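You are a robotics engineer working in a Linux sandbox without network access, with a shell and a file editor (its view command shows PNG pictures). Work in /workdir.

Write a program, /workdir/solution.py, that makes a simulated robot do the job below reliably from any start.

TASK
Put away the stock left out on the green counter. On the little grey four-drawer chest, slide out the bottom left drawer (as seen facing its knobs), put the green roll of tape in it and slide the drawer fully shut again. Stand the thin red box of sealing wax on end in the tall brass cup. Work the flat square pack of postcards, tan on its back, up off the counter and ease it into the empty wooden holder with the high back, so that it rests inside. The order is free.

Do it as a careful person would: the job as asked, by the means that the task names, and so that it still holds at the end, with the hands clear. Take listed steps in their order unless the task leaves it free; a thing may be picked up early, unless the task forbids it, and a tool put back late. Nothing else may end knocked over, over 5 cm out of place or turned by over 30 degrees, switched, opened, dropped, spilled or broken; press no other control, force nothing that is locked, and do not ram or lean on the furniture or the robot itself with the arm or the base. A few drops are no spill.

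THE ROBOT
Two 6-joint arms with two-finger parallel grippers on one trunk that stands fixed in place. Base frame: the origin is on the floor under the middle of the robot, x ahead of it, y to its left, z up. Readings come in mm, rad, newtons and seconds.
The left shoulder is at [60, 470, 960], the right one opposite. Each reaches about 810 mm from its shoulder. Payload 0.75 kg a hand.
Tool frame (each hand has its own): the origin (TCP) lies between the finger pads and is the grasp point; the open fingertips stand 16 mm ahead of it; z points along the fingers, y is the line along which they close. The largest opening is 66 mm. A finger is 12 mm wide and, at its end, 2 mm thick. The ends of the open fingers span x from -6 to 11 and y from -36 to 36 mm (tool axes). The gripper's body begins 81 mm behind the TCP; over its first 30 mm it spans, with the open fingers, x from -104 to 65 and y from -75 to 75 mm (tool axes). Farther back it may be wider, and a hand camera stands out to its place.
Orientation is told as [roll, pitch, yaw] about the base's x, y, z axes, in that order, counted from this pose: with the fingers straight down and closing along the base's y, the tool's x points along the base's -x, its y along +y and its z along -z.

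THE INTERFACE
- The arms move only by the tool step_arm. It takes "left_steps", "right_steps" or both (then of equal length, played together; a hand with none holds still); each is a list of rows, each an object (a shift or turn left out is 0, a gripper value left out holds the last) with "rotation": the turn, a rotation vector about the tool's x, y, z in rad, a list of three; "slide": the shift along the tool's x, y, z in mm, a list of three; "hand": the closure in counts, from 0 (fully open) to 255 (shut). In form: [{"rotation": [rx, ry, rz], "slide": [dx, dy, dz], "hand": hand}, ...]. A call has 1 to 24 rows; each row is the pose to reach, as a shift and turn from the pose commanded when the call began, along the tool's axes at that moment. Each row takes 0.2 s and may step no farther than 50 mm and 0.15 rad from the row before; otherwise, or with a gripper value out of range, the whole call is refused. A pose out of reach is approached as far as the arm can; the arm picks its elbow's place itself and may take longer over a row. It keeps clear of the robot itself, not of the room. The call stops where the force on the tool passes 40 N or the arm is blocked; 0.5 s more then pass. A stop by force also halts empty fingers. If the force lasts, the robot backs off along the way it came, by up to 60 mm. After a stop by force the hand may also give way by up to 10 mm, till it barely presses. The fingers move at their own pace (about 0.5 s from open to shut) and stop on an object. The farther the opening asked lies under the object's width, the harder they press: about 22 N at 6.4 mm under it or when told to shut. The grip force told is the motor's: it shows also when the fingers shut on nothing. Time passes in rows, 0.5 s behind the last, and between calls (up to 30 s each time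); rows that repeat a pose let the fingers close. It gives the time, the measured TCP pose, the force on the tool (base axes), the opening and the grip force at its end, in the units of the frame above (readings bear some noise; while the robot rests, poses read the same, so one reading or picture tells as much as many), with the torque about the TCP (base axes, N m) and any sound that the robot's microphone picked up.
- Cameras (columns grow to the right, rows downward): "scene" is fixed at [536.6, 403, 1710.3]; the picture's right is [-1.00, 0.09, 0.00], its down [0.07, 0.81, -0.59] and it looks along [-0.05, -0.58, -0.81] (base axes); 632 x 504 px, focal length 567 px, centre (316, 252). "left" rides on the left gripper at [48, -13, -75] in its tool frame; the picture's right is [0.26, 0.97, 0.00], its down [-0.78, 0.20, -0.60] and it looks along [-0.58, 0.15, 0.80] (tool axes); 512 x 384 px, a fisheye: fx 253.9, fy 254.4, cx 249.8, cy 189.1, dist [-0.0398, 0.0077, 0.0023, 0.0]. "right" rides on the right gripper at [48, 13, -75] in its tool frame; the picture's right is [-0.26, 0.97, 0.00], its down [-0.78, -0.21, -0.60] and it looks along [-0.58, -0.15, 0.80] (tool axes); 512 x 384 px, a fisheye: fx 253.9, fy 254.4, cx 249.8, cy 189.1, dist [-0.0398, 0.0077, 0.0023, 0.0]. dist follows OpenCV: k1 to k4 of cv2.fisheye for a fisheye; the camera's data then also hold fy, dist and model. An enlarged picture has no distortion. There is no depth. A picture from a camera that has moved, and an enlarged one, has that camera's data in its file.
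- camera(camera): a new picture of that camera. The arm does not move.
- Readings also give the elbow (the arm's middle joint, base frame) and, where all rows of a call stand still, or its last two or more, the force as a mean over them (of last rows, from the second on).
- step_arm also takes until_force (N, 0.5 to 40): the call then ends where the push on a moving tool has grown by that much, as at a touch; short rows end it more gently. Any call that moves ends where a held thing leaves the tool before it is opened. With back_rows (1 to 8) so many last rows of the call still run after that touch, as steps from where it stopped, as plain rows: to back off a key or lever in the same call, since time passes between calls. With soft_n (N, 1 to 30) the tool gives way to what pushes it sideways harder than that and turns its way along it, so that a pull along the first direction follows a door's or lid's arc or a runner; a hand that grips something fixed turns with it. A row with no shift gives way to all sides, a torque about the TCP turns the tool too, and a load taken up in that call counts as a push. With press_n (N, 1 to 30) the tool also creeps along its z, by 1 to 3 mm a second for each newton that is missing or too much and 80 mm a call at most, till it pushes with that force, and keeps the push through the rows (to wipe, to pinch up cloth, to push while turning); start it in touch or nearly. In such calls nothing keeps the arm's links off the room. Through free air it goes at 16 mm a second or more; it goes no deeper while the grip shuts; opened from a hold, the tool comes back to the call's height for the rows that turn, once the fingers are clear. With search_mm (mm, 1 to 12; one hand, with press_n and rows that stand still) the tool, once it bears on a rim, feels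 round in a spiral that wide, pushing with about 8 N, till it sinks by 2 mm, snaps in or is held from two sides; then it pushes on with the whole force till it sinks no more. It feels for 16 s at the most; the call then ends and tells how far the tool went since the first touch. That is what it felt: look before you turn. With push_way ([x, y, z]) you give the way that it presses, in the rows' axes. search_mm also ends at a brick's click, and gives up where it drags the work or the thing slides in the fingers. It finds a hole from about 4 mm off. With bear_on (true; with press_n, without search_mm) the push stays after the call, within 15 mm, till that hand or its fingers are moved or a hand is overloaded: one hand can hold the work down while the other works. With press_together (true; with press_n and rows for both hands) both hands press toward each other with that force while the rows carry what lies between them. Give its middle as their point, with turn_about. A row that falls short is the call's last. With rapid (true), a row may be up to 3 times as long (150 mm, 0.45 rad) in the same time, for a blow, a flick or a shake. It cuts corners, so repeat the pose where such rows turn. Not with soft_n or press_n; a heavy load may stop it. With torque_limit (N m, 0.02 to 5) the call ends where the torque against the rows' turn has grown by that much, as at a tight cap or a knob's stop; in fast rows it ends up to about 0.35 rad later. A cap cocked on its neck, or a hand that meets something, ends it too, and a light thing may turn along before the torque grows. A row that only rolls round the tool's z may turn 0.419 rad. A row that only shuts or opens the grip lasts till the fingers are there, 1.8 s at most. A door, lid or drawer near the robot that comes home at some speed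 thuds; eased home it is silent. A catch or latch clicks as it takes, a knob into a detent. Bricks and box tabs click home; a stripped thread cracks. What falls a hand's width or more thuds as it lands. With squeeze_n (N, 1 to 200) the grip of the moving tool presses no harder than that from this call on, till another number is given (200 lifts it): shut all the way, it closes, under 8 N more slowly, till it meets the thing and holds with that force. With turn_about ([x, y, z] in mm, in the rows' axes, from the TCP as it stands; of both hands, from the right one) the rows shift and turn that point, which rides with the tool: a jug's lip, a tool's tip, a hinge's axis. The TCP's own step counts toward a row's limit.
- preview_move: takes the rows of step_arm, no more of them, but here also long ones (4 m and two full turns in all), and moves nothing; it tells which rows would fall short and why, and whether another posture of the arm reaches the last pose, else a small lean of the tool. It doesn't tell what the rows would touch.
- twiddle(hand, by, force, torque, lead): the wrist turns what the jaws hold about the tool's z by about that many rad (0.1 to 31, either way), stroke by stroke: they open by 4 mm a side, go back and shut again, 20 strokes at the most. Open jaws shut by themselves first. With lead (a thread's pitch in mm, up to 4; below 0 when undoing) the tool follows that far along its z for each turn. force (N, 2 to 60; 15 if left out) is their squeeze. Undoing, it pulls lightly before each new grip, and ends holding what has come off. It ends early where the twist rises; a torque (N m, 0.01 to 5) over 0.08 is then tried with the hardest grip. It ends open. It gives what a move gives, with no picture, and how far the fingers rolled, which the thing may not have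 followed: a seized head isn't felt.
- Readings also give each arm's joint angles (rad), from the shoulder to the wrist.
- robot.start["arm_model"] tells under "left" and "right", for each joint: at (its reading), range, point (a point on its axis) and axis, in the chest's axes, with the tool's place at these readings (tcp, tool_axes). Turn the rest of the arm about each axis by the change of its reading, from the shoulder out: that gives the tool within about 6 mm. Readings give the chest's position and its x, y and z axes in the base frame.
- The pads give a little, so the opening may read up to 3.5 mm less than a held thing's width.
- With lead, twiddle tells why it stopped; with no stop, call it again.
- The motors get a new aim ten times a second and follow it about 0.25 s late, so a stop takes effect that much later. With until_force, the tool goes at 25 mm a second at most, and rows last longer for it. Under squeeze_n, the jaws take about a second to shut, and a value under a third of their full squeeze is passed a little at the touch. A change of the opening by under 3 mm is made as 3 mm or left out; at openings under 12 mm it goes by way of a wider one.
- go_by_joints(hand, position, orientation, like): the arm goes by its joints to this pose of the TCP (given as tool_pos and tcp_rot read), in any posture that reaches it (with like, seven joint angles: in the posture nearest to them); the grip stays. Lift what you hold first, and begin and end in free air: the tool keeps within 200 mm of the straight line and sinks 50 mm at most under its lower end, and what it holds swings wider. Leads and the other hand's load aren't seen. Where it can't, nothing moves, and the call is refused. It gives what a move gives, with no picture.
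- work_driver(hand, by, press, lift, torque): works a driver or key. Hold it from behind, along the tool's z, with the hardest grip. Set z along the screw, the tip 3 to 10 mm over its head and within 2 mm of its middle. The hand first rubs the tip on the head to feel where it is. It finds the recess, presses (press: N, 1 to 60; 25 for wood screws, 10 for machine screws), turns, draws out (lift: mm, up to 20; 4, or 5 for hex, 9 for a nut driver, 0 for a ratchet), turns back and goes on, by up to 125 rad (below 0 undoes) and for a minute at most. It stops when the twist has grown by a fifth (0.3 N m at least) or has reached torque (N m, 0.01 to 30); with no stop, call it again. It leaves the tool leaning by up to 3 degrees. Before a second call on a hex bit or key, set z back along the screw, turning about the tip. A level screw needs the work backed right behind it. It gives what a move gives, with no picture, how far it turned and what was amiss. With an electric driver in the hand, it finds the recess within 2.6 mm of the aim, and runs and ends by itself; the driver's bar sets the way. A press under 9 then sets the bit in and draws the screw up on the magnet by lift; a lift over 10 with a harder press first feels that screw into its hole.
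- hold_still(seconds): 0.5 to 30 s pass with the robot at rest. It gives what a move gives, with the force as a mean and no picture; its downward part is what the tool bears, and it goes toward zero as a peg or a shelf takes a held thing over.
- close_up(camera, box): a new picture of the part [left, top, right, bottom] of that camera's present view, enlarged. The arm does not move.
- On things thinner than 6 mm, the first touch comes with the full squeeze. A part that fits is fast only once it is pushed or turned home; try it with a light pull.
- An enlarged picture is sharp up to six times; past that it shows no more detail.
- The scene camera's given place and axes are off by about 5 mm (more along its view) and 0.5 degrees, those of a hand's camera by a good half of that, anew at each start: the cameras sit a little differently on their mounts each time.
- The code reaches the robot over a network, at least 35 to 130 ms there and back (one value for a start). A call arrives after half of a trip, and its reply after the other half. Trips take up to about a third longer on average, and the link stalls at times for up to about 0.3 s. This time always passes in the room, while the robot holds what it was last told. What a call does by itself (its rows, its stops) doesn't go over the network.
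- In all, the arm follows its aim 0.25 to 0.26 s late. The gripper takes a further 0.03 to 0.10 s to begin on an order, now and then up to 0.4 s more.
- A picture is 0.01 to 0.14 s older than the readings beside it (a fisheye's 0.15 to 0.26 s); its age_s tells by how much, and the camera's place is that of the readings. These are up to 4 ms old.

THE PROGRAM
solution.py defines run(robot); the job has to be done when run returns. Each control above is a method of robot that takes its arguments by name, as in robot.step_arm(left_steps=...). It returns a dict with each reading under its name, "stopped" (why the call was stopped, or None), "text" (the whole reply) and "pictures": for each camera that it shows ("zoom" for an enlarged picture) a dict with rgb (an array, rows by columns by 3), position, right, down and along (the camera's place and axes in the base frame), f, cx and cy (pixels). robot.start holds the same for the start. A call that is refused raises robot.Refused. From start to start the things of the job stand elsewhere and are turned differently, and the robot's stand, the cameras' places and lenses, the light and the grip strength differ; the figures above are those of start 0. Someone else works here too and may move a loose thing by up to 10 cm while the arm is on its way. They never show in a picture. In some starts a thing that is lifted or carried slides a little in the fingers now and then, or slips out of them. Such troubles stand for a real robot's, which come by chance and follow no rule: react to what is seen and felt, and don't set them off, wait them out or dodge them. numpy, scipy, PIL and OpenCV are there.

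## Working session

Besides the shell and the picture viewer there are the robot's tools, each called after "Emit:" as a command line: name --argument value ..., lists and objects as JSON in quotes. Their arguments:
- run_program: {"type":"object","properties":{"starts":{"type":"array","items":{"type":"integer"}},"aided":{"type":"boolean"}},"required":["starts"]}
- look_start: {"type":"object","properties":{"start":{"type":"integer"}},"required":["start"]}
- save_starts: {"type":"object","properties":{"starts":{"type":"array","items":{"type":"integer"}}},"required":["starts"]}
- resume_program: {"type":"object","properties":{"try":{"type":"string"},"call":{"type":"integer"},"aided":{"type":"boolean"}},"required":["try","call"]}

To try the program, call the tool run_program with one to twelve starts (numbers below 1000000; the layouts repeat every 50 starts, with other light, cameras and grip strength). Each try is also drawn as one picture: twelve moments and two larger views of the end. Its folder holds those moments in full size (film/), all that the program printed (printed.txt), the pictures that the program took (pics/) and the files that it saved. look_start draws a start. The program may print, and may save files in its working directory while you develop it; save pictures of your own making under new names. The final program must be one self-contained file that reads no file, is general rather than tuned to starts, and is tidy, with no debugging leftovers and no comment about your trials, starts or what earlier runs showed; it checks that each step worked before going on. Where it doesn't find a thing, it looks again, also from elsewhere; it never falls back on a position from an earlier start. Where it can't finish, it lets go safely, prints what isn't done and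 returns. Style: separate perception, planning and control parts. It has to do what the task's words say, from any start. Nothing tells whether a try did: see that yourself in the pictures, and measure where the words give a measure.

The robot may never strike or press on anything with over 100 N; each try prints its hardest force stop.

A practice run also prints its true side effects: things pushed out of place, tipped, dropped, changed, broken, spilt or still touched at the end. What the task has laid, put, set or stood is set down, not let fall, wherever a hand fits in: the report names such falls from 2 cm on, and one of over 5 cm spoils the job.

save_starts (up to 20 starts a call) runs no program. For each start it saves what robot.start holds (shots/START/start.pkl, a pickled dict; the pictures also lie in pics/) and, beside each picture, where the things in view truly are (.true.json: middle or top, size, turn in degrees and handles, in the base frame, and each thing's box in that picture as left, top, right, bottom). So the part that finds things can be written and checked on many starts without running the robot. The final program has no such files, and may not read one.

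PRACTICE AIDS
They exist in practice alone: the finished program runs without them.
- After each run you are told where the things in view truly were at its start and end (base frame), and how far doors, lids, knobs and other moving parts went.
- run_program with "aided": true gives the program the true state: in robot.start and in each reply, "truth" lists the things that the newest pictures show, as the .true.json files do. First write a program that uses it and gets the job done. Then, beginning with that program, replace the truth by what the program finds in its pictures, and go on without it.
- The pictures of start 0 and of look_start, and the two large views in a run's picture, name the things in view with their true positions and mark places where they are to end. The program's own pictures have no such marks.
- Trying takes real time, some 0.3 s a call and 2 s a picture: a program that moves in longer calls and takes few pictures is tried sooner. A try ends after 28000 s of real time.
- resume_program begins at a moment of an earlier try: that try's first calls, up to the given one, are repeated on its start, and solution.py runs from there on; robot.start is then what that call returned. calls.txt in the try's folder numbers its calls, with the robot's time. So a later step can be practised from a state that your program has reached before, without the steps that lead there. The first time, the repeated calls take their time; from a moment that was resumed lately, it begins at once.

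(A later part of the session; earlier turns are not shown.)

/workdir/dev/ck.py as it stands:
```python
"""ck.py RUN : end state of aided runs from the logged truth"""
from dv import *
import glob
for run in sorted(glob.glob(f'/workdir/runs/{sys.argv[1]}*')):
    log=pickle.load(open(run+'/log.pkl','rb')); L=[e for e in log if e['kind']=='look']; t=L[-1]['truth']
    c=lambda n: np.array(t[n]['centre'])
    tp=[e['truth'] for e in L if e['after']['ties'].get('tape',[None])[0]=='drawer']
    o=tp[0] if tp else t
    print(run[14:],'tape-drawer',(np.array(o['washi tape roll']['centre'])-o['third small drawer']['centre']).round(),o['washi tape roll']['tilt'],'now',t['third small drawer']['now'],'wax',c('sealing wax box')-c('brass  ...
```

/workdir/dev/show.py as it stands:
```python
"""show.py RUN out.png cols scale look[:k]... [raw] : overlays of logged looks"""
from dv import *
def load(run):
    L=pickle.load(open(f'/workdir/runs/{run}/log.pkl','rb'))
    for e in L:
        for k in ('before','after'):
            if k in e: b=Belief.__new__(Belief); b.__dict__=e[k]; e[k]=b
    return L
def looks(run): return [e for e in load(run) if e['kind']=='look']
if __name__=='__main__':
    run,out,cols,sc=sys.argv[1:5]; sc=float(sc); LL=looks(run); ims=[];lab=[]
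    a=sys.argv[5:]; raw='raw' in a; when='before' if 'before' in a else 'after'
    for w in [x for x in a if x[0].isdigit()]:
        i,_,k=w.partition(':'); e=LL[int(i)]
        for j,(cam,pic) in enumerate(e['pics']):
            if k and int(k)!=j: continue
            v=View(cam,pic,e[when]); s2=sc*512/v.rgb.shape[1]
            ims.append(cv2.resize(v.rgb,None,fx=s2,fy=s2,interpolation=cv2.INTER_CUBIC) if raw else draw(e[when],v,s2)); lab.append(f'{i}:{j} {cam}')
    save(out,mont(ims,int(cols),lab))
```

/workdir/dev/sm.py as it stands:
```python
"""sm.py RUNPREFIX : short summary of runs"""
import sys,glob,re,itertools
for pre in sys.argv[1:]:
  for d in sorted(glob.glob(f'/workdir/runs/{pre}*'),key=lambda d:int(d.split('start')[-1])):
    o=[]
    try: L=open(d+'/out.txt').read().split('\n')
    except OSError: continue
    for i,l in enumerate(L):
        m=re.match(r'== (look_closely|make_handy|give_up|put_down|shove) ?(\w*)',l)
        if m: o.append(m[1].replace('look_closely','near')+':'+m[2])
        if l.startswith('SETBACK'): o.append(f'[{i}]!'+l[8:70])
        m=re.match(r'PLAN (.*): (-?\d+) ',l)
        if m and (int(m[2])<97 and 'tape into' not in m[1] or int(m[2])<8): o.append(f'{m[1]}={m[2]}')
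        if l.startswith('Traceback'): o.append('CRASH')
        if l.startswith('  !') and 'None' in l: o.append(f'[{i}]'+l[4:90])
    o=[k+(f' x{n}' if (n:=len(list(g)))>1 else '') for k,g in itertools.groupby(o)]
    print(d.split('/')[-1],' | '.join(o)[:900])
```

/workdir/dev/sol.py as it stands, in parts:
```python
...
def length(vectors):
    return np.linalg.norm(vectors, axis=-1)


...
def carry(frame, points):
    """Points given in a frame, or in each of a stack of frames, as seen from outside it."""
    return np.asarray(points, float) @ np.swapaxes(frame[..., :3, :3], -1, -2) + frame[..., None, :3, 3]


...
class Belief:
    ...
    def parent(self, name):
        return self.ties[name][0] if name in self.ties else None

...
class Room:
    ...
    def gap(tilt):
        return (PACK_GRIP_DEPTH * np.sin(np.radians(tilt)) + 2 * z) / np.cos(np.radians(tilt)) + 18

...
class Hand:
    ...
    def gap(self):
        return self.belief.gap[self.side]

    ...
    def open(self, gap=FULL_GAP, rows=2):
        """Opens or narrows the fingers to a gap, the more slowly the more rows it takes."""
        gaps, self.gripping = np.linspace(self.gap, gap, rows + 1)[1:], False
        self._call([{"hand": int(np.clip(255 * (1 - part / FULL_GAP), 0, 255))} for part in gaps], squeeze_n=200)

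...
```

Emit:
run_program --starts '[318,304,323,329,317,335,314,326]' --aided true

```text
start 318: the program ran to its end; ended at 487 s after 245 calls; force stops 0; side effects: none; picture: runs/028_start318/film.png
truly, at the start (base frame, mm): third small drawer middle [647.0, -32.0, 888.0], slid to 0.0 (shut 0.0, open 50.0); washi tape roll middle [396.0, 96.0, 867.0], turned -140.0 degrees; third small drawer tray top [647.0, -32.0, 868.0], turned -90.0 degrees; sealing wax box middle [563.0, 240.0, 883.0], turned -104.0 degrees; brass cup top [513.0, 78.0, 864.0], turned 166.0 degrees; postcard pack middle [362.0, -209.0, 863.0], turned -90.0 degrees; postcard box top [513.0, -289.0, 865.0], turned 117.0 degrees; brass cup middle [513.0, 78.0, 910.0], turned 166.0 degrees; postcard box middle [513.0, -289.0, 901.0], turned 117.0 degrees; second small drawer middle [647.0, -108.0, 953.0], slid to 0.0 (shut 0.0, open 50.0); cash key middle [551.0, 347.0, 965.0], slid to -0.0 (shut 0.0, open 3.0); first small drawer middle [647.0, -32.0, 953.0], slid to 0.0 (shut 0.0, open 50.0); small drawer chest middle [650.0, -70.0, 927.0], turned -90.0 degrees; fourth small drawer middle [647.0, -108.0, 888.0], slid to 0.0 (shut 0.0, open 50.0); three key middle [551.0, 392.0, 965.0], slid to -0.0 (shut 0.0, open 3.0)
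truly, at the end (base frame, mm): third small drawer middle [655.0, -31.0, 888.0], slid to 1.2 (shut 0.0, open 50.0); third small drawer tray top [655.0, -32.0, 868.0], turned -93.0 degrees; sealing wax box middle [502.0, 86.0, 918.0], turned 141.0 degrees; brass cup top [513.0, 78.0, 864.0], turned 167.0 degrees; postcard pack middle [482.0, -305.0, 916.0], turned 117.0 degrees; postcard box top [513.0, -289.0, 865.0], turned 117.0 degrees; postcard box middle [513.0, -289.0, 901.0], turned 117.0 degrees; cash key middle [551.0, 347.0, 965.0], slid to -0.0 (shut 0.0, open 3.0); add key middle [593.0, 347.0, 965.0], slid to -0.0 (shut 0.0, open 3.0); six key middle [593.0, 392.0, 965.0], slid to -0.0 (shut 0.0, open 3.0); cash drawer middle [533.0, 469.0, 889.0], slid to 0.0 (shut 0.0, open 170.0); brass cup middle [513.0, 78.0, 910.0], turned 167.0 degrees; four key middle [593.0, 470.0, 965.0], slid to -0.0 (shut 0.0, open 3.0); clear key middle [635.0, 347.0, 965.0], slid to -0.0 (shut 0.0, open 3.0); nine key middle [635.0, 392.0, 965.0], slid to -0.0 (shut 0.0, open 3.0); eight key middle [635.0, 431.0, 965.0], slid to -0.0 (shut 0.0, open 3.0)
truly, parts that move: third small drawer slides from 0 (shut) to 50 (open) mm: 0 at the start, 0 to 50 on the way, 1.2 at the end; second small drawer slides from 0 (shut) to 50 (open) mm: 0 at the start, 0 to 0 on the way, 0 at the end; cash key slides from 0 (shut) to 3 (open) mm: -0 at the start, -0 to -0 on the way, -0 at the end; first small drawer slides from 0 (shut) to 50 (open) mm: 0 at the start, 0 to 0.1 on the way, 0.1 at the end; fourth small drawer slides from 0 (shut) to 50 (open) mm: 0 at the start, 0 to 0.1 on the way, 0.1 at the end; three key slides from 0 (shut) to 3 (open) mm: -0 at the start, -0 to -0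 on the way, -0 at the end; two key slides from 0 (shut) to 3 (open) mm: -0 at the start, -0 to -0 on the way, -0 at the end; one key slides from 0 (shut) to 3 (open) mm: -0 at the start, -0 to -0 on the way, -0 at the end
Setback: the wax has slid in the fingers.

start 304: the program ran to its end; ended at 426 s after 212 calls; force stops 0; side effects: none; picture: runs/028_start304/film.png
truly, at the start (base frame, mm): third small drawer middle [547.0, -32.0, 888.0], slid to 0.0 (shut 0.0, open 50.0); washi tape roll middle [360.0, 148.0, 867.0], turned 43.0 degrees; third small drawer tray top [547.0, -32.0, 868.0], turned -90.0 degrees; sealing wax box middle [276.0, 68.0, 883.0], turned 140.0 degrees; postcard pack middle [262.0, -209.0, 863.0], turned -90.0 degrees; postcard box top [434.0, -231.0, 865.0], turned -79.0 degrees; postcard box middle [434.0, -231.0, 901.0], turned -79.0 degrees; second small drawer middle [547.0, -108.0, 953.0], slid to 0.0 (shut 0.0, open 50.0); brass cup middle [519.0, 82.0, 910.0], turned -100.0 degrees; cash key middle [451.0, 347.0, 965.0], slid to -0.0 (shut 0.0, open 3.0); first small drawer middle [547.0, -32.0, 953.0], slid to 0.0 (shut 0.0, open 50.0); small drawer chest middle [550.0, -70.0, 927.0], turned -90.0 degrees; add key middle [493.0, 347.0, 965.0], slid to -0.0 (shut 0.0, open 3.0); fourth small drawer middle [547.0, -108.0, 888.0], slid to 0.0 (shut 0.0, open 50.0); three key middle [451.0, 392.0, 965.0], slid to -0.0 (shut 0.0, open 3.0); clear key middle [535.0, 347.0, 965.0], slid to -0.0 (shut 0.0, open 3.0)
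truly, at the end (base frame, mm): third small drawer middle [547.0, -31.0, 888.0], slid to -0.0 (shut 0.0, open 50.0); washi tape roll middle [559.0, -40.0, 890.0], turned 81.0 degrees; third small drawer tray top [548.0, -31.0, 868.0], turned -90.0 degrees; sealing wax box middle [520.0, 82.0, 918.0], turned 67.0 degrees; postcard pack middle [467.0, -225.0, 915.0], turned -79.0 degrees; postcard box top [434.0, -231.0, 865.0], turned -79.0 degrees; cash key middle [451.0, 347.0, 965.0], slid to -0.0 (shut 0.0, open 3.0); three key middle [451.0, 392.0, 965.0], slid to -0.0 (shut 0.0, open 3.0); zero key middle [409.0, 470.0, 965.0], slid to -0.0 (shut 0.0, open 3.0); two key middle [451.0, 431.0, 965.0], slid to -0.0 (shut 0.0, open 3.0); add key middle [493.0, 347.0, 965.0], slid to -0.0 (shut 0.0, open 3.0); six key middle [493.0, 392.0, 965.0], slid to -0.0 (shut 0.0, open 3.0); postcard box middle [434.0, -231.0, 901.0], turned -79.0 degrees; one key middle [451.0, 470.0, 965.0], slid to -0.0 (shut 0.0, open 3.0); five key middle [493.0, 431.0, 965.0], slid to -0.0 (shut 0.0, open 3.0); clear key middle [535.0, 347.0, 965.0], slid to -0.0 (shut 0.0, open 3.0)
truly, parts that move: third small drawer slides from 0 (shut) to 50 (open) mm: 0 at the start, 0 to 50 on the way, -0 at the end; second small drawer slides from 0 (shut) to 50 (open) mm: 0 at the start, 0 to 0 on the way, 0 at the end; cash key slides from 0 (shut) to 3 (open) mm: -0 at the start, -0 to -0 on the way, -0 at the end; first small drawer slides from 0 (shut) to 50 (open) mm: 0 at the start, 0 to 0 on the way, 0 at the end; add key slides from 0 (shut) to 3 (open) mm: -0 at the start, -0 to -0 on the way, -0 at the end; fourth small drawer slides from 0 (shut) to 50 (open) mm: 0 at the start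, 0 to 0 on the way, 0 at the end; three key slides from 0 (shut) to 3 (open) mm: -0 at the start, -0 to -0 on the way, -0 at the end; clear key slides from 0 (shut) to 3 (open) mm: -0 at the start, -0 to -0 on the way, -0 at the end
Setback: the pack has slid in the fingers.

start 323: the program ran to its end; ended at 388 s after 201 calls; force stops 0; side effects: none; picture: runs/028_start323/film.png
truly, at the start (base frame, mm): third small drawer middle [597.0, -82.0, 888.0], slid to 0.0 (shut 0.0, open 50.0); washi tape roll middle [461.0, -32.0, 867.0], turned 58.0 degrees; third small drawer tray top [597.0, -82.0, 868.0], turned -90.0 degrees; sealing wax box middle [368.0, 184.0, 883.0], turned -101.0 degrees; postcard pack middle [312.0, -259.0, 863.0], turned -90.0 degrees; postcard box top [471.0, -309.0, 865.0], turned -7.0 degrees; postcard box middle [471.0, -309.0, 901.0], turned -7.0 degrees; brass cup middle [529.0, 121.0, 910.0], turned 37.0 degrees; second small drawer middle [597.0, -158.0, 953.0], slid to 0.0 (shut 0.0, open 50.0); cash key middle [501.0, 297.0, 965.0], slid to -0.0 (shut 0.0, open 3.0); first small drawer middle [597.0, -82.0, 953.0], slid to 0.0 (shut 0.0, open 50.0); small drawer chest middle [600.0, -120.0, 927.0], turned -90.0 degrees; three key middle [501.0, 342.0, 965.0], slid to -0.0 (shut 0.0, open 3.0); add key middle [543.0, 297.0, 965.0], slid to -0.0 (shut 0.0, open 3.0); fourth small drawer middle [597.0, -158.0, 888.0], slid to 0.0 (shut 0.0, open 50.0); two key middle [501.0, 381.0, 965.0], slid to -0.0 (shut 0.0, open 3.0)
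truly, at the end (base frame, mm): third small drawer middle [594.0, -83.0, 888.0], slid to -0.0 (shut 0.0, open 50.0); third small drawer tray top [595.0, -83.0, 868.0], turned -89.0 degrees; sealing wax box middle [527.0, 120.0, 918.0], turned 40.0 degrees; postcard pack middle [475.0, -275.0, 916.0], turned 173.0 degrees; postcard box top [471.0, -309.0, 865.0], turned -7.0 degrees; zero key middle [459.0, 420.0, 965.0], slid to -0.0 (shut 0.0, open 3.0); cash key middle [501.0, 297.0, 965.0], slid to -0.0 (shut 0.0, open 3.0); three key middle [501.0, 342.0, 965.0], slid to -0.0 (shut 0.0, open 3.0); two key middle [501.0, 381.0, 965.0], slid to -0.0 (shut 0.0, open 3.0); postcard box middle [471.0, -309.0, 901.0], turned -7.0 degrees; one key middle [501.0, 420.0, 965.0], slid to -0.0 (shut 0.0, open 3.0); add key middle [543.0, 297.0, 965.0], slid to -0.0 (shut 0.0, open 3.0); six key middle [543.0, 342.0, 965.0], slid to -0.0 (shut 0.0, open 3.0); five key middle [543.0, 381.0, 965.0], slid to -0.0 (shut 0.0, open 3.0); cash drawer middle [483.0, 419.0, 889.0], slid to 0.0 (shut 0.0, open 170.0); four key middle [543.0, 420.0, 965.0], slid to -0.0 (shut 0.0, open 3.0)
truly, parts that move: third small drawer slides from 0 (shut) to 50 (open) mm: 0 at the start, 0 to 50 on the way, -0 at the end; second small drawer slides from 0 (shut) to 50 (open) mm: 0 at the start, 0 to 0.4 on the way, 0.4 at the end; cash key slides from 0 (shut) to 3 (open) mm: -0 at the start, -0 to -0 on the way, -0 at the end; first small drawer slides from 0 (shut) to 50 (open) mm: 0 at the start, 0 to 0.4 on the way, 0.4 at the end; three key slides from 0 (shut) to 3 (open) mm: -0 at the start, -0 to -0 on the way, -0 at the end; add key slides from 0 (shut) to 3 (open) mm: -0 at the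 start, -0 to -0 on the way, -0 at the end; fourth small drawer slides from 0 (shut) to 50 (open) mm: 0 at the start, 0 to 0.2 on the way, 0.2 at the end; two key slides from 0 (shut) to 3 (open) mm: -0 at the start, -0 to -0 on the way, -0 at the end

start 329: the program ran to its end; ended at 397 s after 199 calls; force stops 0; side effects: none; picture: runs/028_start329/film.png
truly, at the start (base frame, mm): third small drawer middle [547.0, -32.0, 888.0], slid to 0.0 (shut 0.0, open 50.0); washi tape roll middle [302.0, 4.0, 867.0], turned 156.0 degrees; third small drawer tray top [547.0, -32.0, 868.0], turned -90.0 degrees; sealing wax box middle [367.0, 114.0, 883.0], turned 78.0 degrees; postcard pack middle [262.0, -209.0, 863.0], turned -90.0 degrees; postcard box top [422.0, -258.0, 865.0], turned 55.0 degrees; postcard box middle [422.0, -258.0, 901.0], turned 55.0 degrees; second small drawer middle [547.0, -108.0, 953.0], slid to 0.0 (shut 0.0, open 50.0); first small drawer middle [547.0, -32.0, 953.0], slid to 0.0 (shut 0.0, open 50.0); cash key middle [451.0, 347.0, 965.0], slid to -0.0 (shut 0.0, open 3.0); small drawer chest middle [550.0, -70.0, 927.0], turned -90.0 degrees; fourth small drawer middle [547.0, -108.0, 888.0], slid to 0.0 (shut 0.0, open 50.0); add key middle [493.0, 347.0, 965.0], slid to -0.0 (shut 0.0, open 3.0); brass cup middle [547.0, 208.0, 910.0], turned -51.0 degrees; three key middle [451.0, 392.0, 965.0], slid to -0.0 (shut 0.0, open 3.0); clear key middle [535.0, 347.0, 965.0], slid to -0.0 (shut 0.0, open 3.0)
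truly, at the end (base frame, mm): third small drawer middle [548.0, -33.0, 888.0], slid to -0.0 (shut 0.0, open 50.0); sealing wax box middle [544.0, 210.0, 918.0], turned -92.0 degrees; postcard pack middle [394.0, -239.0, 916.0], turned -125.0 degrees; postcard box top [422.0, -258.0, 865.0], turned 55.0 degrees; cash key middle [451.0, 347.0, 965.0], slid to -0.0 (shut 0.0, open 3.0); three key middle [451.0, 392.0, 965.0], slid to -0.0 (shut 0.0, open 3.0); postcard box middle [422.0, -258.0, 901.0], turned 55.0 degrees; two dollar coin middle [372.0, 372.0, 876.0], turned -90.0 degrees; zero key middle [409.0, 470.0, 965.0], slid to -0.0 (shut 0.0, open 3.0); two key middle [451.0, 431.0, 965.0], slid to -0.0 (shut 0.0, open 3.0); add key middle [493.0, 347.0, 965.0], slid to -0.0 (shut 0.0, open 3.0); six key middle [493.0, 392.0, 965.0], slid to -0.0 (shut 0.0, open 3.0); one key middle [451.0, 470.0, 965.0], slid to -0.0 (shut 0.0, open 3.0); five key middle [493.0, 431.0, 965.0], slid to -0.0 (shut 0.0, open 3.0); clear key middle [535.0, 347.0, 965.0], slid to -0.0 (shut 0.0, open 3.0); four key middle [493.0, 470.0, 965.0], slid to -0.0 (shut 0.0, open 3.0)
truly, parts that move: third small drawer slides from 0 (shut) to 50 (open) mm: 0 at the start, 0 to 50 on the way, -0 at the end; second small drawer slides from 0 (shut) to 50 (open) mm: 0 at the start, 0 to 0 on the way, 0 at the end; first small drawer slides from 0 (shut) to 50 (open) mm: 0 at the start, 0 to 0 on the way, 0 at the end; cash key slides from 0 (shut) to 3 (open) mm: -0 at the start, -0 to -0 on the way, -0 at the end; fourth small drawer slides from 0 (shut) to 50 (open) mm: 0 at the start, 0 to 0 on the way, 0 at the end; add key slides from 0 (shut) to 3 (open) mm: -0 at the start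, -0 to -0 on the way, -0 at the end; three key slides from 0 (shut) to 3 (open) mm: -0 at the start, -0 to -0 on the way, -0 at the end; clear key slides from 0 (shut) to 3 (open) mm: -0 at the start, -0 to -0 on the way, -0 at the end

start 317: the program ran to its end; ended at 402 s after 204 calls; force stops 0; side effects: none; picture: runs/028_start317/film.png
truly, at the start (base frame, mm): third small drawer middle [547.0, -82.0, 888.0], slid to 0.0 (shut 0.0, open 50.0); washi tape roll middle [274.0, -25.0, 867.0], turned -25.0 degrees; third small drawer tray top [547.0, -82.0, 868.0], turned -90.0 degrees; sealing wax box middle [289.0, 84.0, 883.0], turned -50.0 degrees; brass cup top [568.0, 82.0, 864.0], turned -153.0 degrees; postcard pack middle [262.0, -259.0, 863.0], turned -90.0 degrees; postcard box top [512.0, -302.0, 865.0], turned 177.0 degrees; zero key middle [409.0, 420.0, 965.0], slid to -0.0 (shut 0.0, open 3.0); one key middle [451.0, 420.0, 965.0], slid to -0.0 (shut 0.0, open 3.0); two key middle [451.0, 381.0, 965.0], slid to -0.0 (shut 0.0, open 3.0); four key middle [493.0, 420.0, 965.0], slid to -0.0 (shut 0.0, open 3.0); five key middle [493.0, 381.0, 965.0], slid to -0.0 (shut 0.0, open 3.0); three key middle [451.0, 342.0, 965.0], slid to -0.0 (shut 0.0, open 3.0); seven key middle [535.0, 420.0, 965.0], slid to -0.0 (shut 0.0, open 3.0); receipt roll lid middle [594.0, 520.0, 1034.0], turned to -0.0 degrees (shut 0.0, open 105.0); six key middle [493.0, 342.0, 965.0], slid to -0.0 (shut 0.0, open 3.0)
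truly, at the end (base frame, mm): third small drawer middle [558.0, -86.0, 888.0], slid to -0.0 (shut 0.0, open 50.0); third small drawer tray top [559.0, -86.0, 868.0], turned -91.0 degrees; sealing wax box middle [571.0, 84.0, 918.0], turned 55.0 degrees; brass cup top [568.0, 82.0, 864.0], turned -153.0 degrees; postcard pack middle [511.0, -337.0, 916.0], turned 177.0 degrees; postcard box top [512.0, -302.0, 865.0], turned 177.0 degrees; cash key middle [451.0, 297.0, 965.0], slid to -0.0 (shut 0.0, open 3.0); zero key middle [409.0, 420.0, 965.0], slid to -0.0 (shut 0.0, open 3.0); three key middle [451.0, 342.0, 965.0], slid to -0.0 (shut 0.0, open 3.0); two key middle [451.0, 381.0, 965.0], slid to -0.0 (shut 0.0, open 3.0); two dollar coin middle [372.0, 322.0, 876.0], turned -90.0 degrees; one key middle [451.0, 420.0, 965.0], slid to -0.0 (shut 0.0, open 3.0); add key middle [493.0, 297.0, 965.0], slid to -0.0 (shut 0.0, open 3.0); six key middle [493.0, 342.0, 965.0], slid to -0.0 (shut 0.0, open 3.0); five key middle [493.0, 381.0, 965.0], slid to -0.0 (shut 0.0, open 3.0); four key middle [493.0, 420.0, 965.0], slid to -0.0 (shut 0.0, open 3.0)
truly, parts that move: third small drawer slides from 0 (shut) to 50 (open) mm: 0 at the start, 0 to 50 on the way, -0 at the end; zero key slides from 0 (shut) to 3 (open) mm: -0 at the start, -0 to -0 on the way, -0 at the end; one key slides from 0 (shut) to 3 (open) mm: -0 at the start, -0 to -0 on the way, -0 at the end; two key slides from 0 (shut) to 3 (open) mm: -0 at the start, -0 to -0 on the way, -0 at the end; four key slides from 0 (shut) to 3 (open) mm: -0 at the start, -0 to -0 on the way, -0 at the end; five key slides from 0 (shut) to 3 (open) mm: -0 at the start, -0 to -0 on the way, -0 at the end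; three key slides from 0 (shut) to 3 (open) mm: -0 at the start, -0 to -0 on the way, -0 at the end; seven key slides from 0 (shut) to 3 (open) mm: -0 at the start, -0 to -0 on the way, -0 at the end

start 335: the program ran to its end; ended at 474 s after 228 calls; force stops 0; side effects: none; picture: runs/028_start335/film.png
truly, at the start (base frame, mm): third small drawer middle [647.0, -82.0, 888.0], slid to 0.0 (shut 0.0, open 50.0); washi tape roll middle [377.0, -2.0, 867.0], turned 3.0 degrees; third small drawer tray top [647.0, -82.0, 868.0], turned -90.0 degrees; sealing wax box middle [547.0, 41.0, 883.0], turned -46.0 degrees; postcard pack middle [362.0, -259.0, 863.0], turned -90.0 degrees; postcard box top [639.0, -355.0, 865.0], turned 108.0 degrees; brass cup middle [547.0, 180.0, 910.0], turned 91.0 degrees; cash key middle [551.0, 297.0, 965.0], slid to -0.0 (shut 0.0, open 3.0); second small drawer middle [646.0, -158.0, 953.0], slid to 0.0 (shut 0.0, open 50.0); first small drawer middle [647.0, -82.0, 953.0], slid to 0.0 (shut 0.0, open 50.0); three key middle [551.0, 342.0, 965.0], slid to -0.0 (shut 0.0, open 3.0); add key middle [593.0, 297.0, 965.0], slid to -0.0 (shut 0.0, open 3.0); small drawer chest middle [650.0, -120.0, 927.0], turned -90.0 degrees
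truly, at the end (base frame, mm): third small drawer middle [650.0, -79.0, 888.0], slid to -0.0 (shut 0.0, open 50.0); third small drawer tray top [650.0, -79.0, 868.0], turned -92.0 degrees; sealing wax box middle [548.0, 179.0, 918.0], turned 86.0 degrees; postcard pack middle [603.0, -366.0, 916.0], turned -73.0 degrees; postcard box top [636.0, -355.0, 865.0], turned 107.0 degrees; zero key middle [509.0, 420.0, 965.0], slid to -0.0 (shut 0.0, open 3.0); cash key middle [551.0, 297.0, 965.0], slid to -0.0 (shut 0.0, open 3.0); three key middle [551.0, 342.0, 965.0], slid to -0.0 (shut 0.0, open 3.0); two key middle [551.0, 381.0, 965.0], slid to -0.0 (shut 0.0, open 3.0); one key middle [551.0, 420.0, 965.0], slid to -0.0 (shut 0.0, open 3.0); add key middle [593.0, 297.0, 965.0], slid to -0.0 (shut 0.0, open 3.0); six key middle [593.0, 342.0, 965.0], slid to -0.0 (shut 0.0, open 3.0); cash drawer middle [533.0, 419.0, 889.0], slid to 0.0 (shut 0.0, open 170.0); brass cup middle [547.0, 180.0, 910.0], turned 91.0 degrees; five key middle [593.0, 381.0, 965.0], slid to -0.0 (shut 0.0, open 3.0); four key middle [593.0, 420.0, 965.0], slid to -0.0 (shut 0.0, open 3.0)
truly, parts that move: third small drawer slides from 0 (shut) to 50 (open) mm: 0 at the start, 0 to 50 on the way, -0 at the end; cash key slides from 0 (shut) to 3 (open) mm: -0 at the start, -0 to -0 on the way, -0 at the end; second small drawer slides from 0 (shut) to 50 (open) mm: 0 at the start, 0 to 0.1 on the way, 0.1 at the end; first small drawer slides from 0 (shut) to 50 (open) mm: 0 at the start, 0 to 0.1 on the way, 0.1 at the end; three key slides from 0 (shut) to 3 (open) mm: -0 at the start, -0 to -0 on the way, -0 at the end; add key slides from 0 (shut) to 3 (open) mm: -0 at the start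, -0 to -0 on the way, -0 at the end; zero key slides from 0 (shut) to 3 (open) mm: -0 at the start, -0 to -0 on the way, -0 at the end; two key slides from 0 (shut) to 3 (open) mm: -0 at the start, -0 to -0 on the way, -0 at the end

start 314: the program ran to its end; ended at 392 s after 199 calls; force stops 0; side effects: none; picture: runs/028_start314/film.png
truly, at the start (base frame, mm): third small drawer middle [597.0, -32.0, 888.0], slid to 0.0 (shut 0.0, open 50.0); washi tape roll middle [438.0, 75.0, 867.0], turned 45.0 degrees; sealing wax box middle [335.0, 90.0, 883.0], turned -24.0 degrees; postcard pack middle [312.0, -209.0, 863.0], turned -90.0 degrees; postcard box top [491.0, -266.0, 865.0], turned -46.0 degrees; postcard box middle [491.0, -266.0, 901.0], turned -46.0 degrees; second small drawer middle [597.0, -108.0, 953.0], slid to 0.0 (shut 0.0, open 50.0); first small drawer middle [597.0, -32.0, 953.0], slid to 0.0 (shut 0.0, open 50.0); small drawer chest middle [600.0, -70.0, 927.0], turned -90.0 degrees; fourth small drawer middle [597.0, -108.0, 888.0], slid to 0.0 (shut 0.0, open 50.0); add key middle [543.0, 347.0, 965.0], slid to -0.0 (shut 0.0, open 3.0); spray bottle trigger middle [693.0, -250.0, 1085.0], turned to -0.0 degrees (shut 0.0, open 20.0); brass cup middle [615.0, 167.0, 910.0], turned 22.0 degrees; clear key middle [585.0, 347.0, 965.0], slid to -0.0 (shut 0.0, open 3.0); two key middle [501.0, 431.0, 965.0], slid to -0.0 (shut 0.0, open 3.0)
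truly, at the end (base frame, mm): third small drawer middle [596.0, -32.0, 888.0], slid to -0.0 (shut 0.0, open 50.0); third small drawer tray top [597.0, -32.0, 868.0], turned -90.0 degrees; sealing wax box middle [614.0, 168.0, 918.0], turned -107.0 degrees; postcard pack middle [516.0, -243.0, 915.0], turned -46.0 degrees; postcard box top [491.0, -266.0, 865.0], turned -46.0 degrees; cash key middle [501.0, 347.0, 965.0], slid to -0.0 (shut 0.0, open 3.0); zero key middle [459.0, 470.0, 965.0], slid to -0.0 (shut 0.0, open 3.0); add key middle [543.0, 347.0, 965.0], slid to -0.0 (shut 0.0, open 3.0); postcard box middle [491.0, -266.0, 901.0], turned -46.0 degrees; six key middle [543.0, 392.0, 965.0], slid to -0.0 (shut 0.0, open 3.0); one key middle [501.0, 470.0, 965.0], slid to -0.0 (shut 0.0, open 3.0); clear key middle [585.0, 347.0, 965.0], slid to -0.0 (shut 0.0, open 3.0); cash drawer middle [483.0, 469.0, 889.0], slid to 0.0 (shut 0.0, open 170.0); nine key middle [585.0, 392.0, 965.0], slid to -0.0 (shut 0.0, open 3.0); eight key middle [585.0, 431.0, 965.0], slid to -0.0 (shut 0.0, open 3.0); seven key middle [585.0, 470.0, 965.0], slid to -0.0 (shut 0.0, open 3.0)
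truly, parts that move: third small drawer slides from 0 (shut) to 50 (open) mm: 0 at the start, 0 to 50 on the way, -0 at the end; second small drawer slides from 0 (shut) to 50 (open) mm: 0 at the start, 0 to 0 on the way, 0 at the end; first small drawer slides from 0 (shut) to 50 (open) mm: 0 at the start, 0 to 0 on the way, 0 at the end; fourth small drawer slides from 0 (shut) to 50 (open) mm: 0 at the start, 0 to 0 on the way, 0 at the end; add key slides from 0 (shut) to 3 (open) mm: -0 at the start, -0 to -0 on the way, -0 at the end; spray bottle trigger turns from 0 (shut) to 20 (open) degrees: -0 at the start, -0 to -0 on the way, -0 at the end; clear key slides from 0 (shut) to 3 (open) mm: -0 at the start, -0 to -0 on the way, -0 at the end; two key slides from 0 (shut) to 3 (open) mm: -0 at the start, -0 to -0 on the way, -0 at the end

start 326: the program ran to its end; ended at 414 s after 199 calls; force stops 0; side effects: none; picture: runs/028_start326/film.png
truly, at the start (base frame, mm): third small drawer middle [597.0, -32.0, 888.0], slid to 0.0 (shut 0.0, open 50.0); washi tape roll middle [322.0, 68.0, 867.0], turned -56.0 degrees; third small drawer tray top [597.0, -32.0, 868.0], turned -90.0 degrees; sealing wax box middle [374.0, 120.0, 883.0], turned 90.0 degrees; postcard pack middle [312.0, -209.0, 863.0], turned -90.0 degrees; postcard box top [579.0, -247.0, 865.0], turned -109.0 degrees; brass cup middle [534.0, 148.0, 910.0], turned -113.0 degrees; second small drawer middle [597.0, -108.0, 953.0], slid to 0.0 (shut 0.0, open 50.0); first small drawer middle [597.0, -32.0, 953.0], slid to 0.0 (shut 0.0, open 50.0); cash key middle [501.0, 347.0, 965.0], slid to -0.0 (shut 0.0, open 3.0); small drawer chest middle [600.0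, -70.0, 927.0], turned -90.0 degrees; fourth small drawer middle [597.0, -108.0, 888.0], slid to 0.0 (shut 0.0, open 50.0); add key middle [543.0, 347.0, 965.0], slid to -0.0 (shut 0.0, open 3.0); three key middle [501.0, 392.0, 965.0], slid to -0.0 (shut 0.0, open 3.0); postcard box middle [579.0, -247.0, 901.0], turned -109.0 degrees; clear key middle [585.0, 347.0, 965.0], slid to -0.0 (shut 0.0, open 3.0)
truly, at the end (base frame, mm): third small drawer middle [597.0, -32.0, 888.0], slid to 0.0 (shut 0.0, open 50.0); third small drawer tray top [597.0, -32.0, 868.0], turned -90.0 degrees; sealing wax box middle [535.0, 147.0, 918.0], turned -126.0 degrees; postcard pack middle [611.0, -257.0, 915.0], turned -109.0 degrees; postcard box top [579.0, -247.0, 865.0], turned -109.0 degrees; cash key middle [501.0, 347.0, 965.0], slid to -0.0 (shut 0.0, open 3.0); three key middle [501.0, 392.0, 965.0], slid to -0.0 (shut 0.0, open 3.0); zero key middle [459.0, 470.0, 965.0], slid to -0.0 (shut 0.0, open 3.0); two key middle [501.0, 431.0, 965.0], slid to -0.0 (shut 0.0, open 3.0); add key middle [543.0, 347.0, 965.0], slid to -0.0 (shut 0.0, open 3.0); one key middle [501.0, 470.0, 965.0], slid to -0.0 (shut 0.0, open 3.0); six key middle [543.0, 392.0, 965.0], slid to -0.0 (shut 0.0, open 3.0); five key middle [543.0, 431.0, 965.0], slid to -0.0 (shut 0.0, open 3.0); cash drawer middle [483.0, 469.0, 889.0], slid to 0.0 (shut 0.0, open 170.0); clear key middle [585.0, 347.0, 965.0], slid to -0.0 (shut 0.0, open 3.0); four key middle [543.0, 470.0, 965.0], slid to -0.0 (shut 0.0, open 3.0)
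truly, parts that move: third small drawer slides from 0 (shut) to 50 (open) mm: 0 at the start, 0 to 50 on the way, 0 at the end; second small drawer slides from 0 (shut) to 50 (open) mm: 0 at the start, 0 to 0 on the way, 0 at the end; first small drawer slides from 0 (shut) to 50 (open) mm: 0 at the start, 0 to 0 on the way, 0 at the end; cash key slides from 0 (shut) to 3 (open) mm: -0 at the start, -0 to -0 on the way, -0 at the end; fourth small drawer slides from 0 (shut) to 50 (open) mm: 0 at the start, 0 to 0 on the way, 0 at the end; add key slides from 0 (shut) to 3 (open) mm: -0 at the start, -0 to -0 on the way, -0 at the end; three key slides from 0 (shut) to 3 (open) mm: -0 at the start, -0 to -0 on the way, -0 at the end; clear key slides from 0 (shut) to 3 (open) mm: -0 at the start, -0 to -0 on the way, -0 at the end
```

```bash
cd /workdir/dev; python3 sm.py 028; ./py ck.py 028; cat > /tmp/z2.py <<'E'
from show import *
import glob
np.set_printoptions(precision=1)
for run in sorted(glob.glob('/workdir/runs/'+sys.argv[1]+'*')):
    o=[]; L=looks(run.split('/')[-1])
    for e in L:
        b=e['after']
        if e['fn']=='locate' and b.parent('tape')=='right' and b.gap['right']<25 and e['args'][0][0]=='tape':
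            t=e['truth']; off=carry(b['chest'],[[0,0,67.5]])[0]-t['small drawer chest']['centre']
            o.append(str((b['tape'][:3,3]-t['washi tape roll']['centre']-off).round().astype(int).tolist()).replace(' ',''))
    c=[];last=None
    for e in L:
        t=e['truth'].get('small drawer chest')
        if t and (last is None or length(np.array(t['centre'])-last)>.9):
            if last is not None: c.append(f"{e['i']}:{(np.array(t['centre'])-last).round().astype(int)[:2].tolist()}")
            last=np.array(t['centre'])
    print(run[-8:],*o[:5],'chest moved',*c)
E
./py /tmp/z2.py 028
```

```text
028_start304 [194]!the pack has slid in the fingers | near:holder
028_start314 
028_start317 near:holder
028_start318 [15]!there is no room to stand the wax in the cup | make_handy:wax | put_down:left | put the wax down=90 | [75]!the wax has slid in the fingers
028_start323 near:tape
028_start326 
028_start329 near:holder
028_start335 [15]!there is no room to stand the wax in the cup | make_handy:wax | put_down:right | near:holder
028_start304 tape-drawer [12. -9.  2.] 90 now -0.0 wax [1. 0. 8.] 90 pack 34.0 915.0 20
028_start314 tape-drawer [ 8. -2.  2.] 90 now -0.0 wax [-1.  1.  8.] 90 pack 34.0 915.0 20
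028_start317 tape-drawer [10. -7.  2.] 90 now -0.0 wax [3. 2. 8.] 90 pack 35.0 916.0 19
028_start318 tape-drawer [ 8. -8.  2.] 90 now 1.2 wax [-11.   8.   8.] 90 pack 35.0 916.0 19
028_start323 tape-drawer [ 4. -4.  2.] 90 now -0.0 wax [-2. -1.  8.] 90 pack 34.0 916.0 19
028_start326 tape-drawer [ 5. -4.  2.] 90 now 0.0 wax [ 1. -1.  8.] 90 pack 34.0 915.0 22
028_start329 tape-drawer [ 7. -9.  2.] 90 now -0.0 wax [-3.  2.  8.] 90 pack 34.0 916.0 20
028_start335 tape-drawer [ 3. -9.  2.] 90 now -0.0 wax [ 1. -1.  8.] 90 pack 35.0 916.0 19
start304 [-2,0,0] [-1,-1,0] [-1,-1,0] [-1,-1,0] chest moved 27:[-1, 1] 51:[2, 0]
start314 [-1,-2,-1] [-1,0,2] [-1,0,1] [-1,0,0] chest moved 27:[-1, -1] 47:[-2, 0] 51:[3, 1]
start317 [0,-2,-1] [-2,-1,0] [-2,-1,0] [-1,0,1] chest moved 26:[5, 0] 27:[1, -4] 47:[-1, 0] 51:[6, 0]
start318 [0,1,1] [-1,0,0] [0,0,0] [-1,-1,0] chest moved 42:[3, 0] 43:[-1, -1] 67:[6, 1]
start323 [-1,2,-1] [-1,0,1] [-1,0,0] [0,0,0] chest moved 28:[-1, -2] 48:[-2, 0] 52:[1, 1]
start326 [-1,-2,1] [-1,-1,0] [-1,-1,0] [-2,-1,1] chest moved 27:[-1, -1] 51:[1, 1]
start329 [-1,0,-1] [0,1,2] [-2,1,1] [-1,1,1] chest moved 27:[1, -1] 51:[1, 0]
start335 [1,1,0] [0,0,0] [1,1,-1] [0,0,-1] chest moved 35:[0, 1] 59:[2, 2]
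```

```bash
cd /workdir/dev; cat > /tmp/z3.py <<'E'
import sys,re
for r in sys.argv[1:]:
    L=open(f'/workdir/runs/{r}/out.txt').read().split('\n'); on=0; print(r)
    for l in L:
        if l.startswith('== slide_drawer'): on=1
        if on: print(re.sub(r' (ho|pa|wa|cu|ta)\[[^\]]*\]','',l)[:170])
        if on and 'locate' in l: on=0
E
python3 /tmp/z3.py 028_start317 028_start318
```

```text
028_start317
== slide_drawer 50.0 (call 61)
== find chest (call 61)
look 23 call 65 take_in ['scene', 'scene', 'left', 'right'] 3.6s {'chest': 1.1}  ch[12,5,1]
== with_room tape  (call 65)
PLAN take the knob: 116 ['right', 0, 33, 0] 2.3s
== reach drawer right (call 65)
  r 67 rows 17 to [458.7 -78.8 935.7] err [-0.3  0.8  0.1] F [ -8. -13.   2.] gap 35.9 
look 24 call 69 take_in ['right', 'scene'] 1.1s {}  ch[11,5,1]
  r 70 rows 7 to [489.7 -79.9 916.6] err [-0.1  1.   0.2] F [ -9. -11.   4.] gap 35.9 
look 25 call 71 take_in ['right'] 0.2s {}  ch[12,5,1]
  r 72 rows 6 to [508.  -79.6 904.7] err [-2.3  3.  -0.3] F [-13. -11.   4.] gap 35.9 
  r 73 rows 1 to [508.  -79.5 904.6] err [-0.9  0.4 -1.2] F [-1.  1. -2.] gap 35.9 
  r 74 rows 1 to [508.  -79.5 904.6] err [-0.3  0.8 -0.1] F [-1.  2.  0.] gap 35.9 
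look 26 call 75 take_in ['right'] 0.1s {}  ch[7,5,1]
  r 76 rows 1 to [509.3 -79.  904.5] err [-0.4  2.6 -0. ] F [-11. -10.   3.] gap 35.9 
  r 77 rows 1 to [509.3 -78.9 904.5] err [-0.6 -0.  -0.4] F [-2. -3. -3.] gap 35.9 
== shut 10 (call 77)
   gap 11.1
  r 79 rows 17 to [458.  -79.2 904.2] err [ 0.5 -0.1  0.1] F [12. 14. -4.] gap 11.1 touch
== leave_knob right right (call 79)
  r 81 rows 5 to [419.7 -79.  928.4] err [ 0.3 -0.4 -1. ] F [ 9. 14. -6.] gap 36.2 touch
look 27 call 83 take_in ['right', 'scene'] 0.4s {}  ch[11,6,1]
look 28 call 83 locate ['right', 'scene'] 0.1s ('drawer', 8, 0.48, '[-85.1  38.    0.1   1. ]')  ch[11,6,1]
== slide_drawer 0 (call 136)
== with_room tape  (call 136)
PLAN rest the arm: 160 [260, 290, 1100] 0.2s
  r 137 rows 16 to [ 263.9 -291.6 1100. ] err [0.3 0.6 0.3] F [9. 6. 5.] gap 21.1 
PLAN take the knob: 116 ['right', 0, 33, 0] 2.3s
== reach drawer right (call 138)
  r 140 rows 17 to [414.7 -81.1 936.5] err [-0.8  1.2  0. ] F [ -8. -12.   2.] gap 35.9 
look 48 call 142 take_in ['right', 'scene'] 0.4s {}  ch[12,5,1]
  r 143 rows 7 to [447.3 -83.  916. ] err [ 0.4 -0.7 -0.8] F [ -8. -11.   3.] gap 35.9 
look 49 call 144 take_in ['right'] 0.1s {}  ch[12,5,1]
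  r 145 rows 6 to [464.8 -83.1 903.9] err [-1.   0.4 -0.1] F [ -9. -12.   3.] gap 35.9 
look 50 call 146 take_in ['right'] 0.1s {}  ch[12,5,1]
  r 147 rows 1 to [464.8 -83.1 903.7] err [ 0.3  0.  -1.3] F [-6. -8.  2.] gap 35.9 
== shut 10 (call 147)
   gap 11.1
  r 149 rows 18 to [518.2 -83.4 903.5] err [-3.5  1.5 -1.1] F [-15. -12.   4.] gap 11.3 touch
== leave_knob right right (call 149)
  r 151 rows 5 to [477.5 -81.6 927.9] err [-1.   0.  -1.9] F [11. 14. -6.] gap 36.2 touch
look 51 call 153 take_in ['right', 'scene'] 0.4s {}  ch[11,5,1]
look 52 call 153 locate ['right', 'scene'] 0.1s ('drawer', 8, 0.36, '[-35.7  37.9  -0.    1. ]')  ch[11,5,1]
028_start318
== slide_drawer 50.0 (call 106)
== find chest (call 106)
look 39 call 110 take_in ['scene', 'scene', 'left', 'right'] 11.3s {'chest': 1.29}  ch[-2,-5,1]
== with_room cup  (call 110)
PLAN take the knob: 109 ['right', 4, 33, 39] 1.9s
== reach drawer right (call 110)
  r 113 rows 22 to [543.7 -41.4 935.4] err [-0.6  2.1  0.8] F [-10. -13.   2.] gap 36.5 
look 40 call 115 take_in ['right', 'scene'] 3.1s {'cup': 0.3}  ch[-2,-6,1]
  r 116 rows 8 to [576.2 -41.5 914.5] err [ 1.7 -0.1 -1.2] F [-13. -12.   3.] gap 36.5 
look 41 call 117 take_in ['right'] 0.7s {}  ch[-2,-5,1]
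  r 118 rows 5 to [593.9 -39.9 902.8] err [-1.3  4.2 -0.1] F [-16. -18.   2.] gap 36.5 
  r 119 rows 1 to [593.9 -39.8 902.8] err [-1.4  1.9  0.1] F [-1.  1. -2.] gap 36.2 
  r 120 rows 1 to [594.  -39.9 902.8] err [-1.4  1.9  0.1] F [-0.  3. -1.] gap 36.2 
  r 121 rows 1 to [594.  -39.9 902.8] err [ 0.3 -0.3  0.1] F [-3.  1. -1.] gap 36.5 
look 42 call 122 take_in ['right'] 0.2s {}  ch[-5,-5,1]
  r 123 rows 1 to [595.4 -38.9 903. ] err [-0.3 -0.2 -0. ] F [-1.  4.  4.] gap 36.5 
== shut 10 (call 123)
   gap 10.5
  r 125 rows 18 to [544.1 -38.8 902.9] err [1.9 0.1 1.5] F [15. 15. -5.] gap 10.5 touch
== leave_knob right right (call 125)
  r 127 rows 5 to [506.8 -41.2 928.5] err [-0.3  0.5 -0. ] F [13. 15. -5.] gap 36.7 touch
look 43 call 129 take_in ['right', 'scene'] 1.1s {}  ch[-2,-5,1]
look 44 call 129 locate ['right', 'scene'] 0.1s ('drawer', 8, 0.49, '[-83.1  38.   -0.1   1. ]')  ch[-2,-5,1]
== slide_drawer 0 (call 182)
== with_room cup  (call 182)
PLAN rest the arm: 160 [260, 290, 1100] 0.0s
  r 183 rows 20 to [ 259.2 -290.5 1100.3] err [ 1.9 -4.1  1.8] F [9. 6. 5.] gap 20.0 
PLAN take the knob: 109 ['right', 4, 33, 39] 1.4s
== reach drawer right (call 184)
  r 186 rows 20 to [499.3 -42.6 935.4] err [-0.2 -0.3  0.4] F [-10. -14.   2.] gap 35.9 
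look 64 call 188 take_in ['right', 'scene'] 0.5s {}  ch[-2,-6,1]
  r 189 rows 7 to [529.9 -41.6 914.8] err [-0.3  0.2 -0.2] F [-11. -14.   2.] gap 35.9 
look 65 call 190 take_in ['right'] 0.1s {}  ch[-2,-6,1]
  r 191 rows 6 to [548.  -40.9 903.1] err [-0.3  2.3  1. ] F [-12. -15.   2.] gap 35.9 
  r 192 rows 1 to [548.2 -40.8 903.1] err [ 0.1 -0.  -0.8] F [ 8. 10. -2.] gap 35.9 
look 66 call 193 take_in ['right'] 0.2s {}  ch[-2,-6,1]
  r 194 rows 1 to [548.2 -40.3 903.2] err [-0.5  0.8 -0.9] F [ 8. 12. -7.] gap 35.9 
== shut 10 (call 194)
   gap 10.8
  r 196 rows 18 to [600.1 -41.3 903.2] err [-4.8  4.8  1.2] F [-16. -16.   4.] gap 10.5 touch
== leave_knob right right (call 196)
  r 198 rows 5 to [561.4 -44.4 926. ] err [ 1.3 -2.1  0.6] F [16. 17. -5.] gap 36.5 touch
look 67 call 200 take_in ['right', 'scene'] 0.5s {}  ch[-3,-6,1]
look 68 call 200 locate ['right', 'scene'] 0.6s ('drawer', 8, 0.21, '[-36.1  38.   -0.1   1. ]')  ch[-3,-6,1]
```

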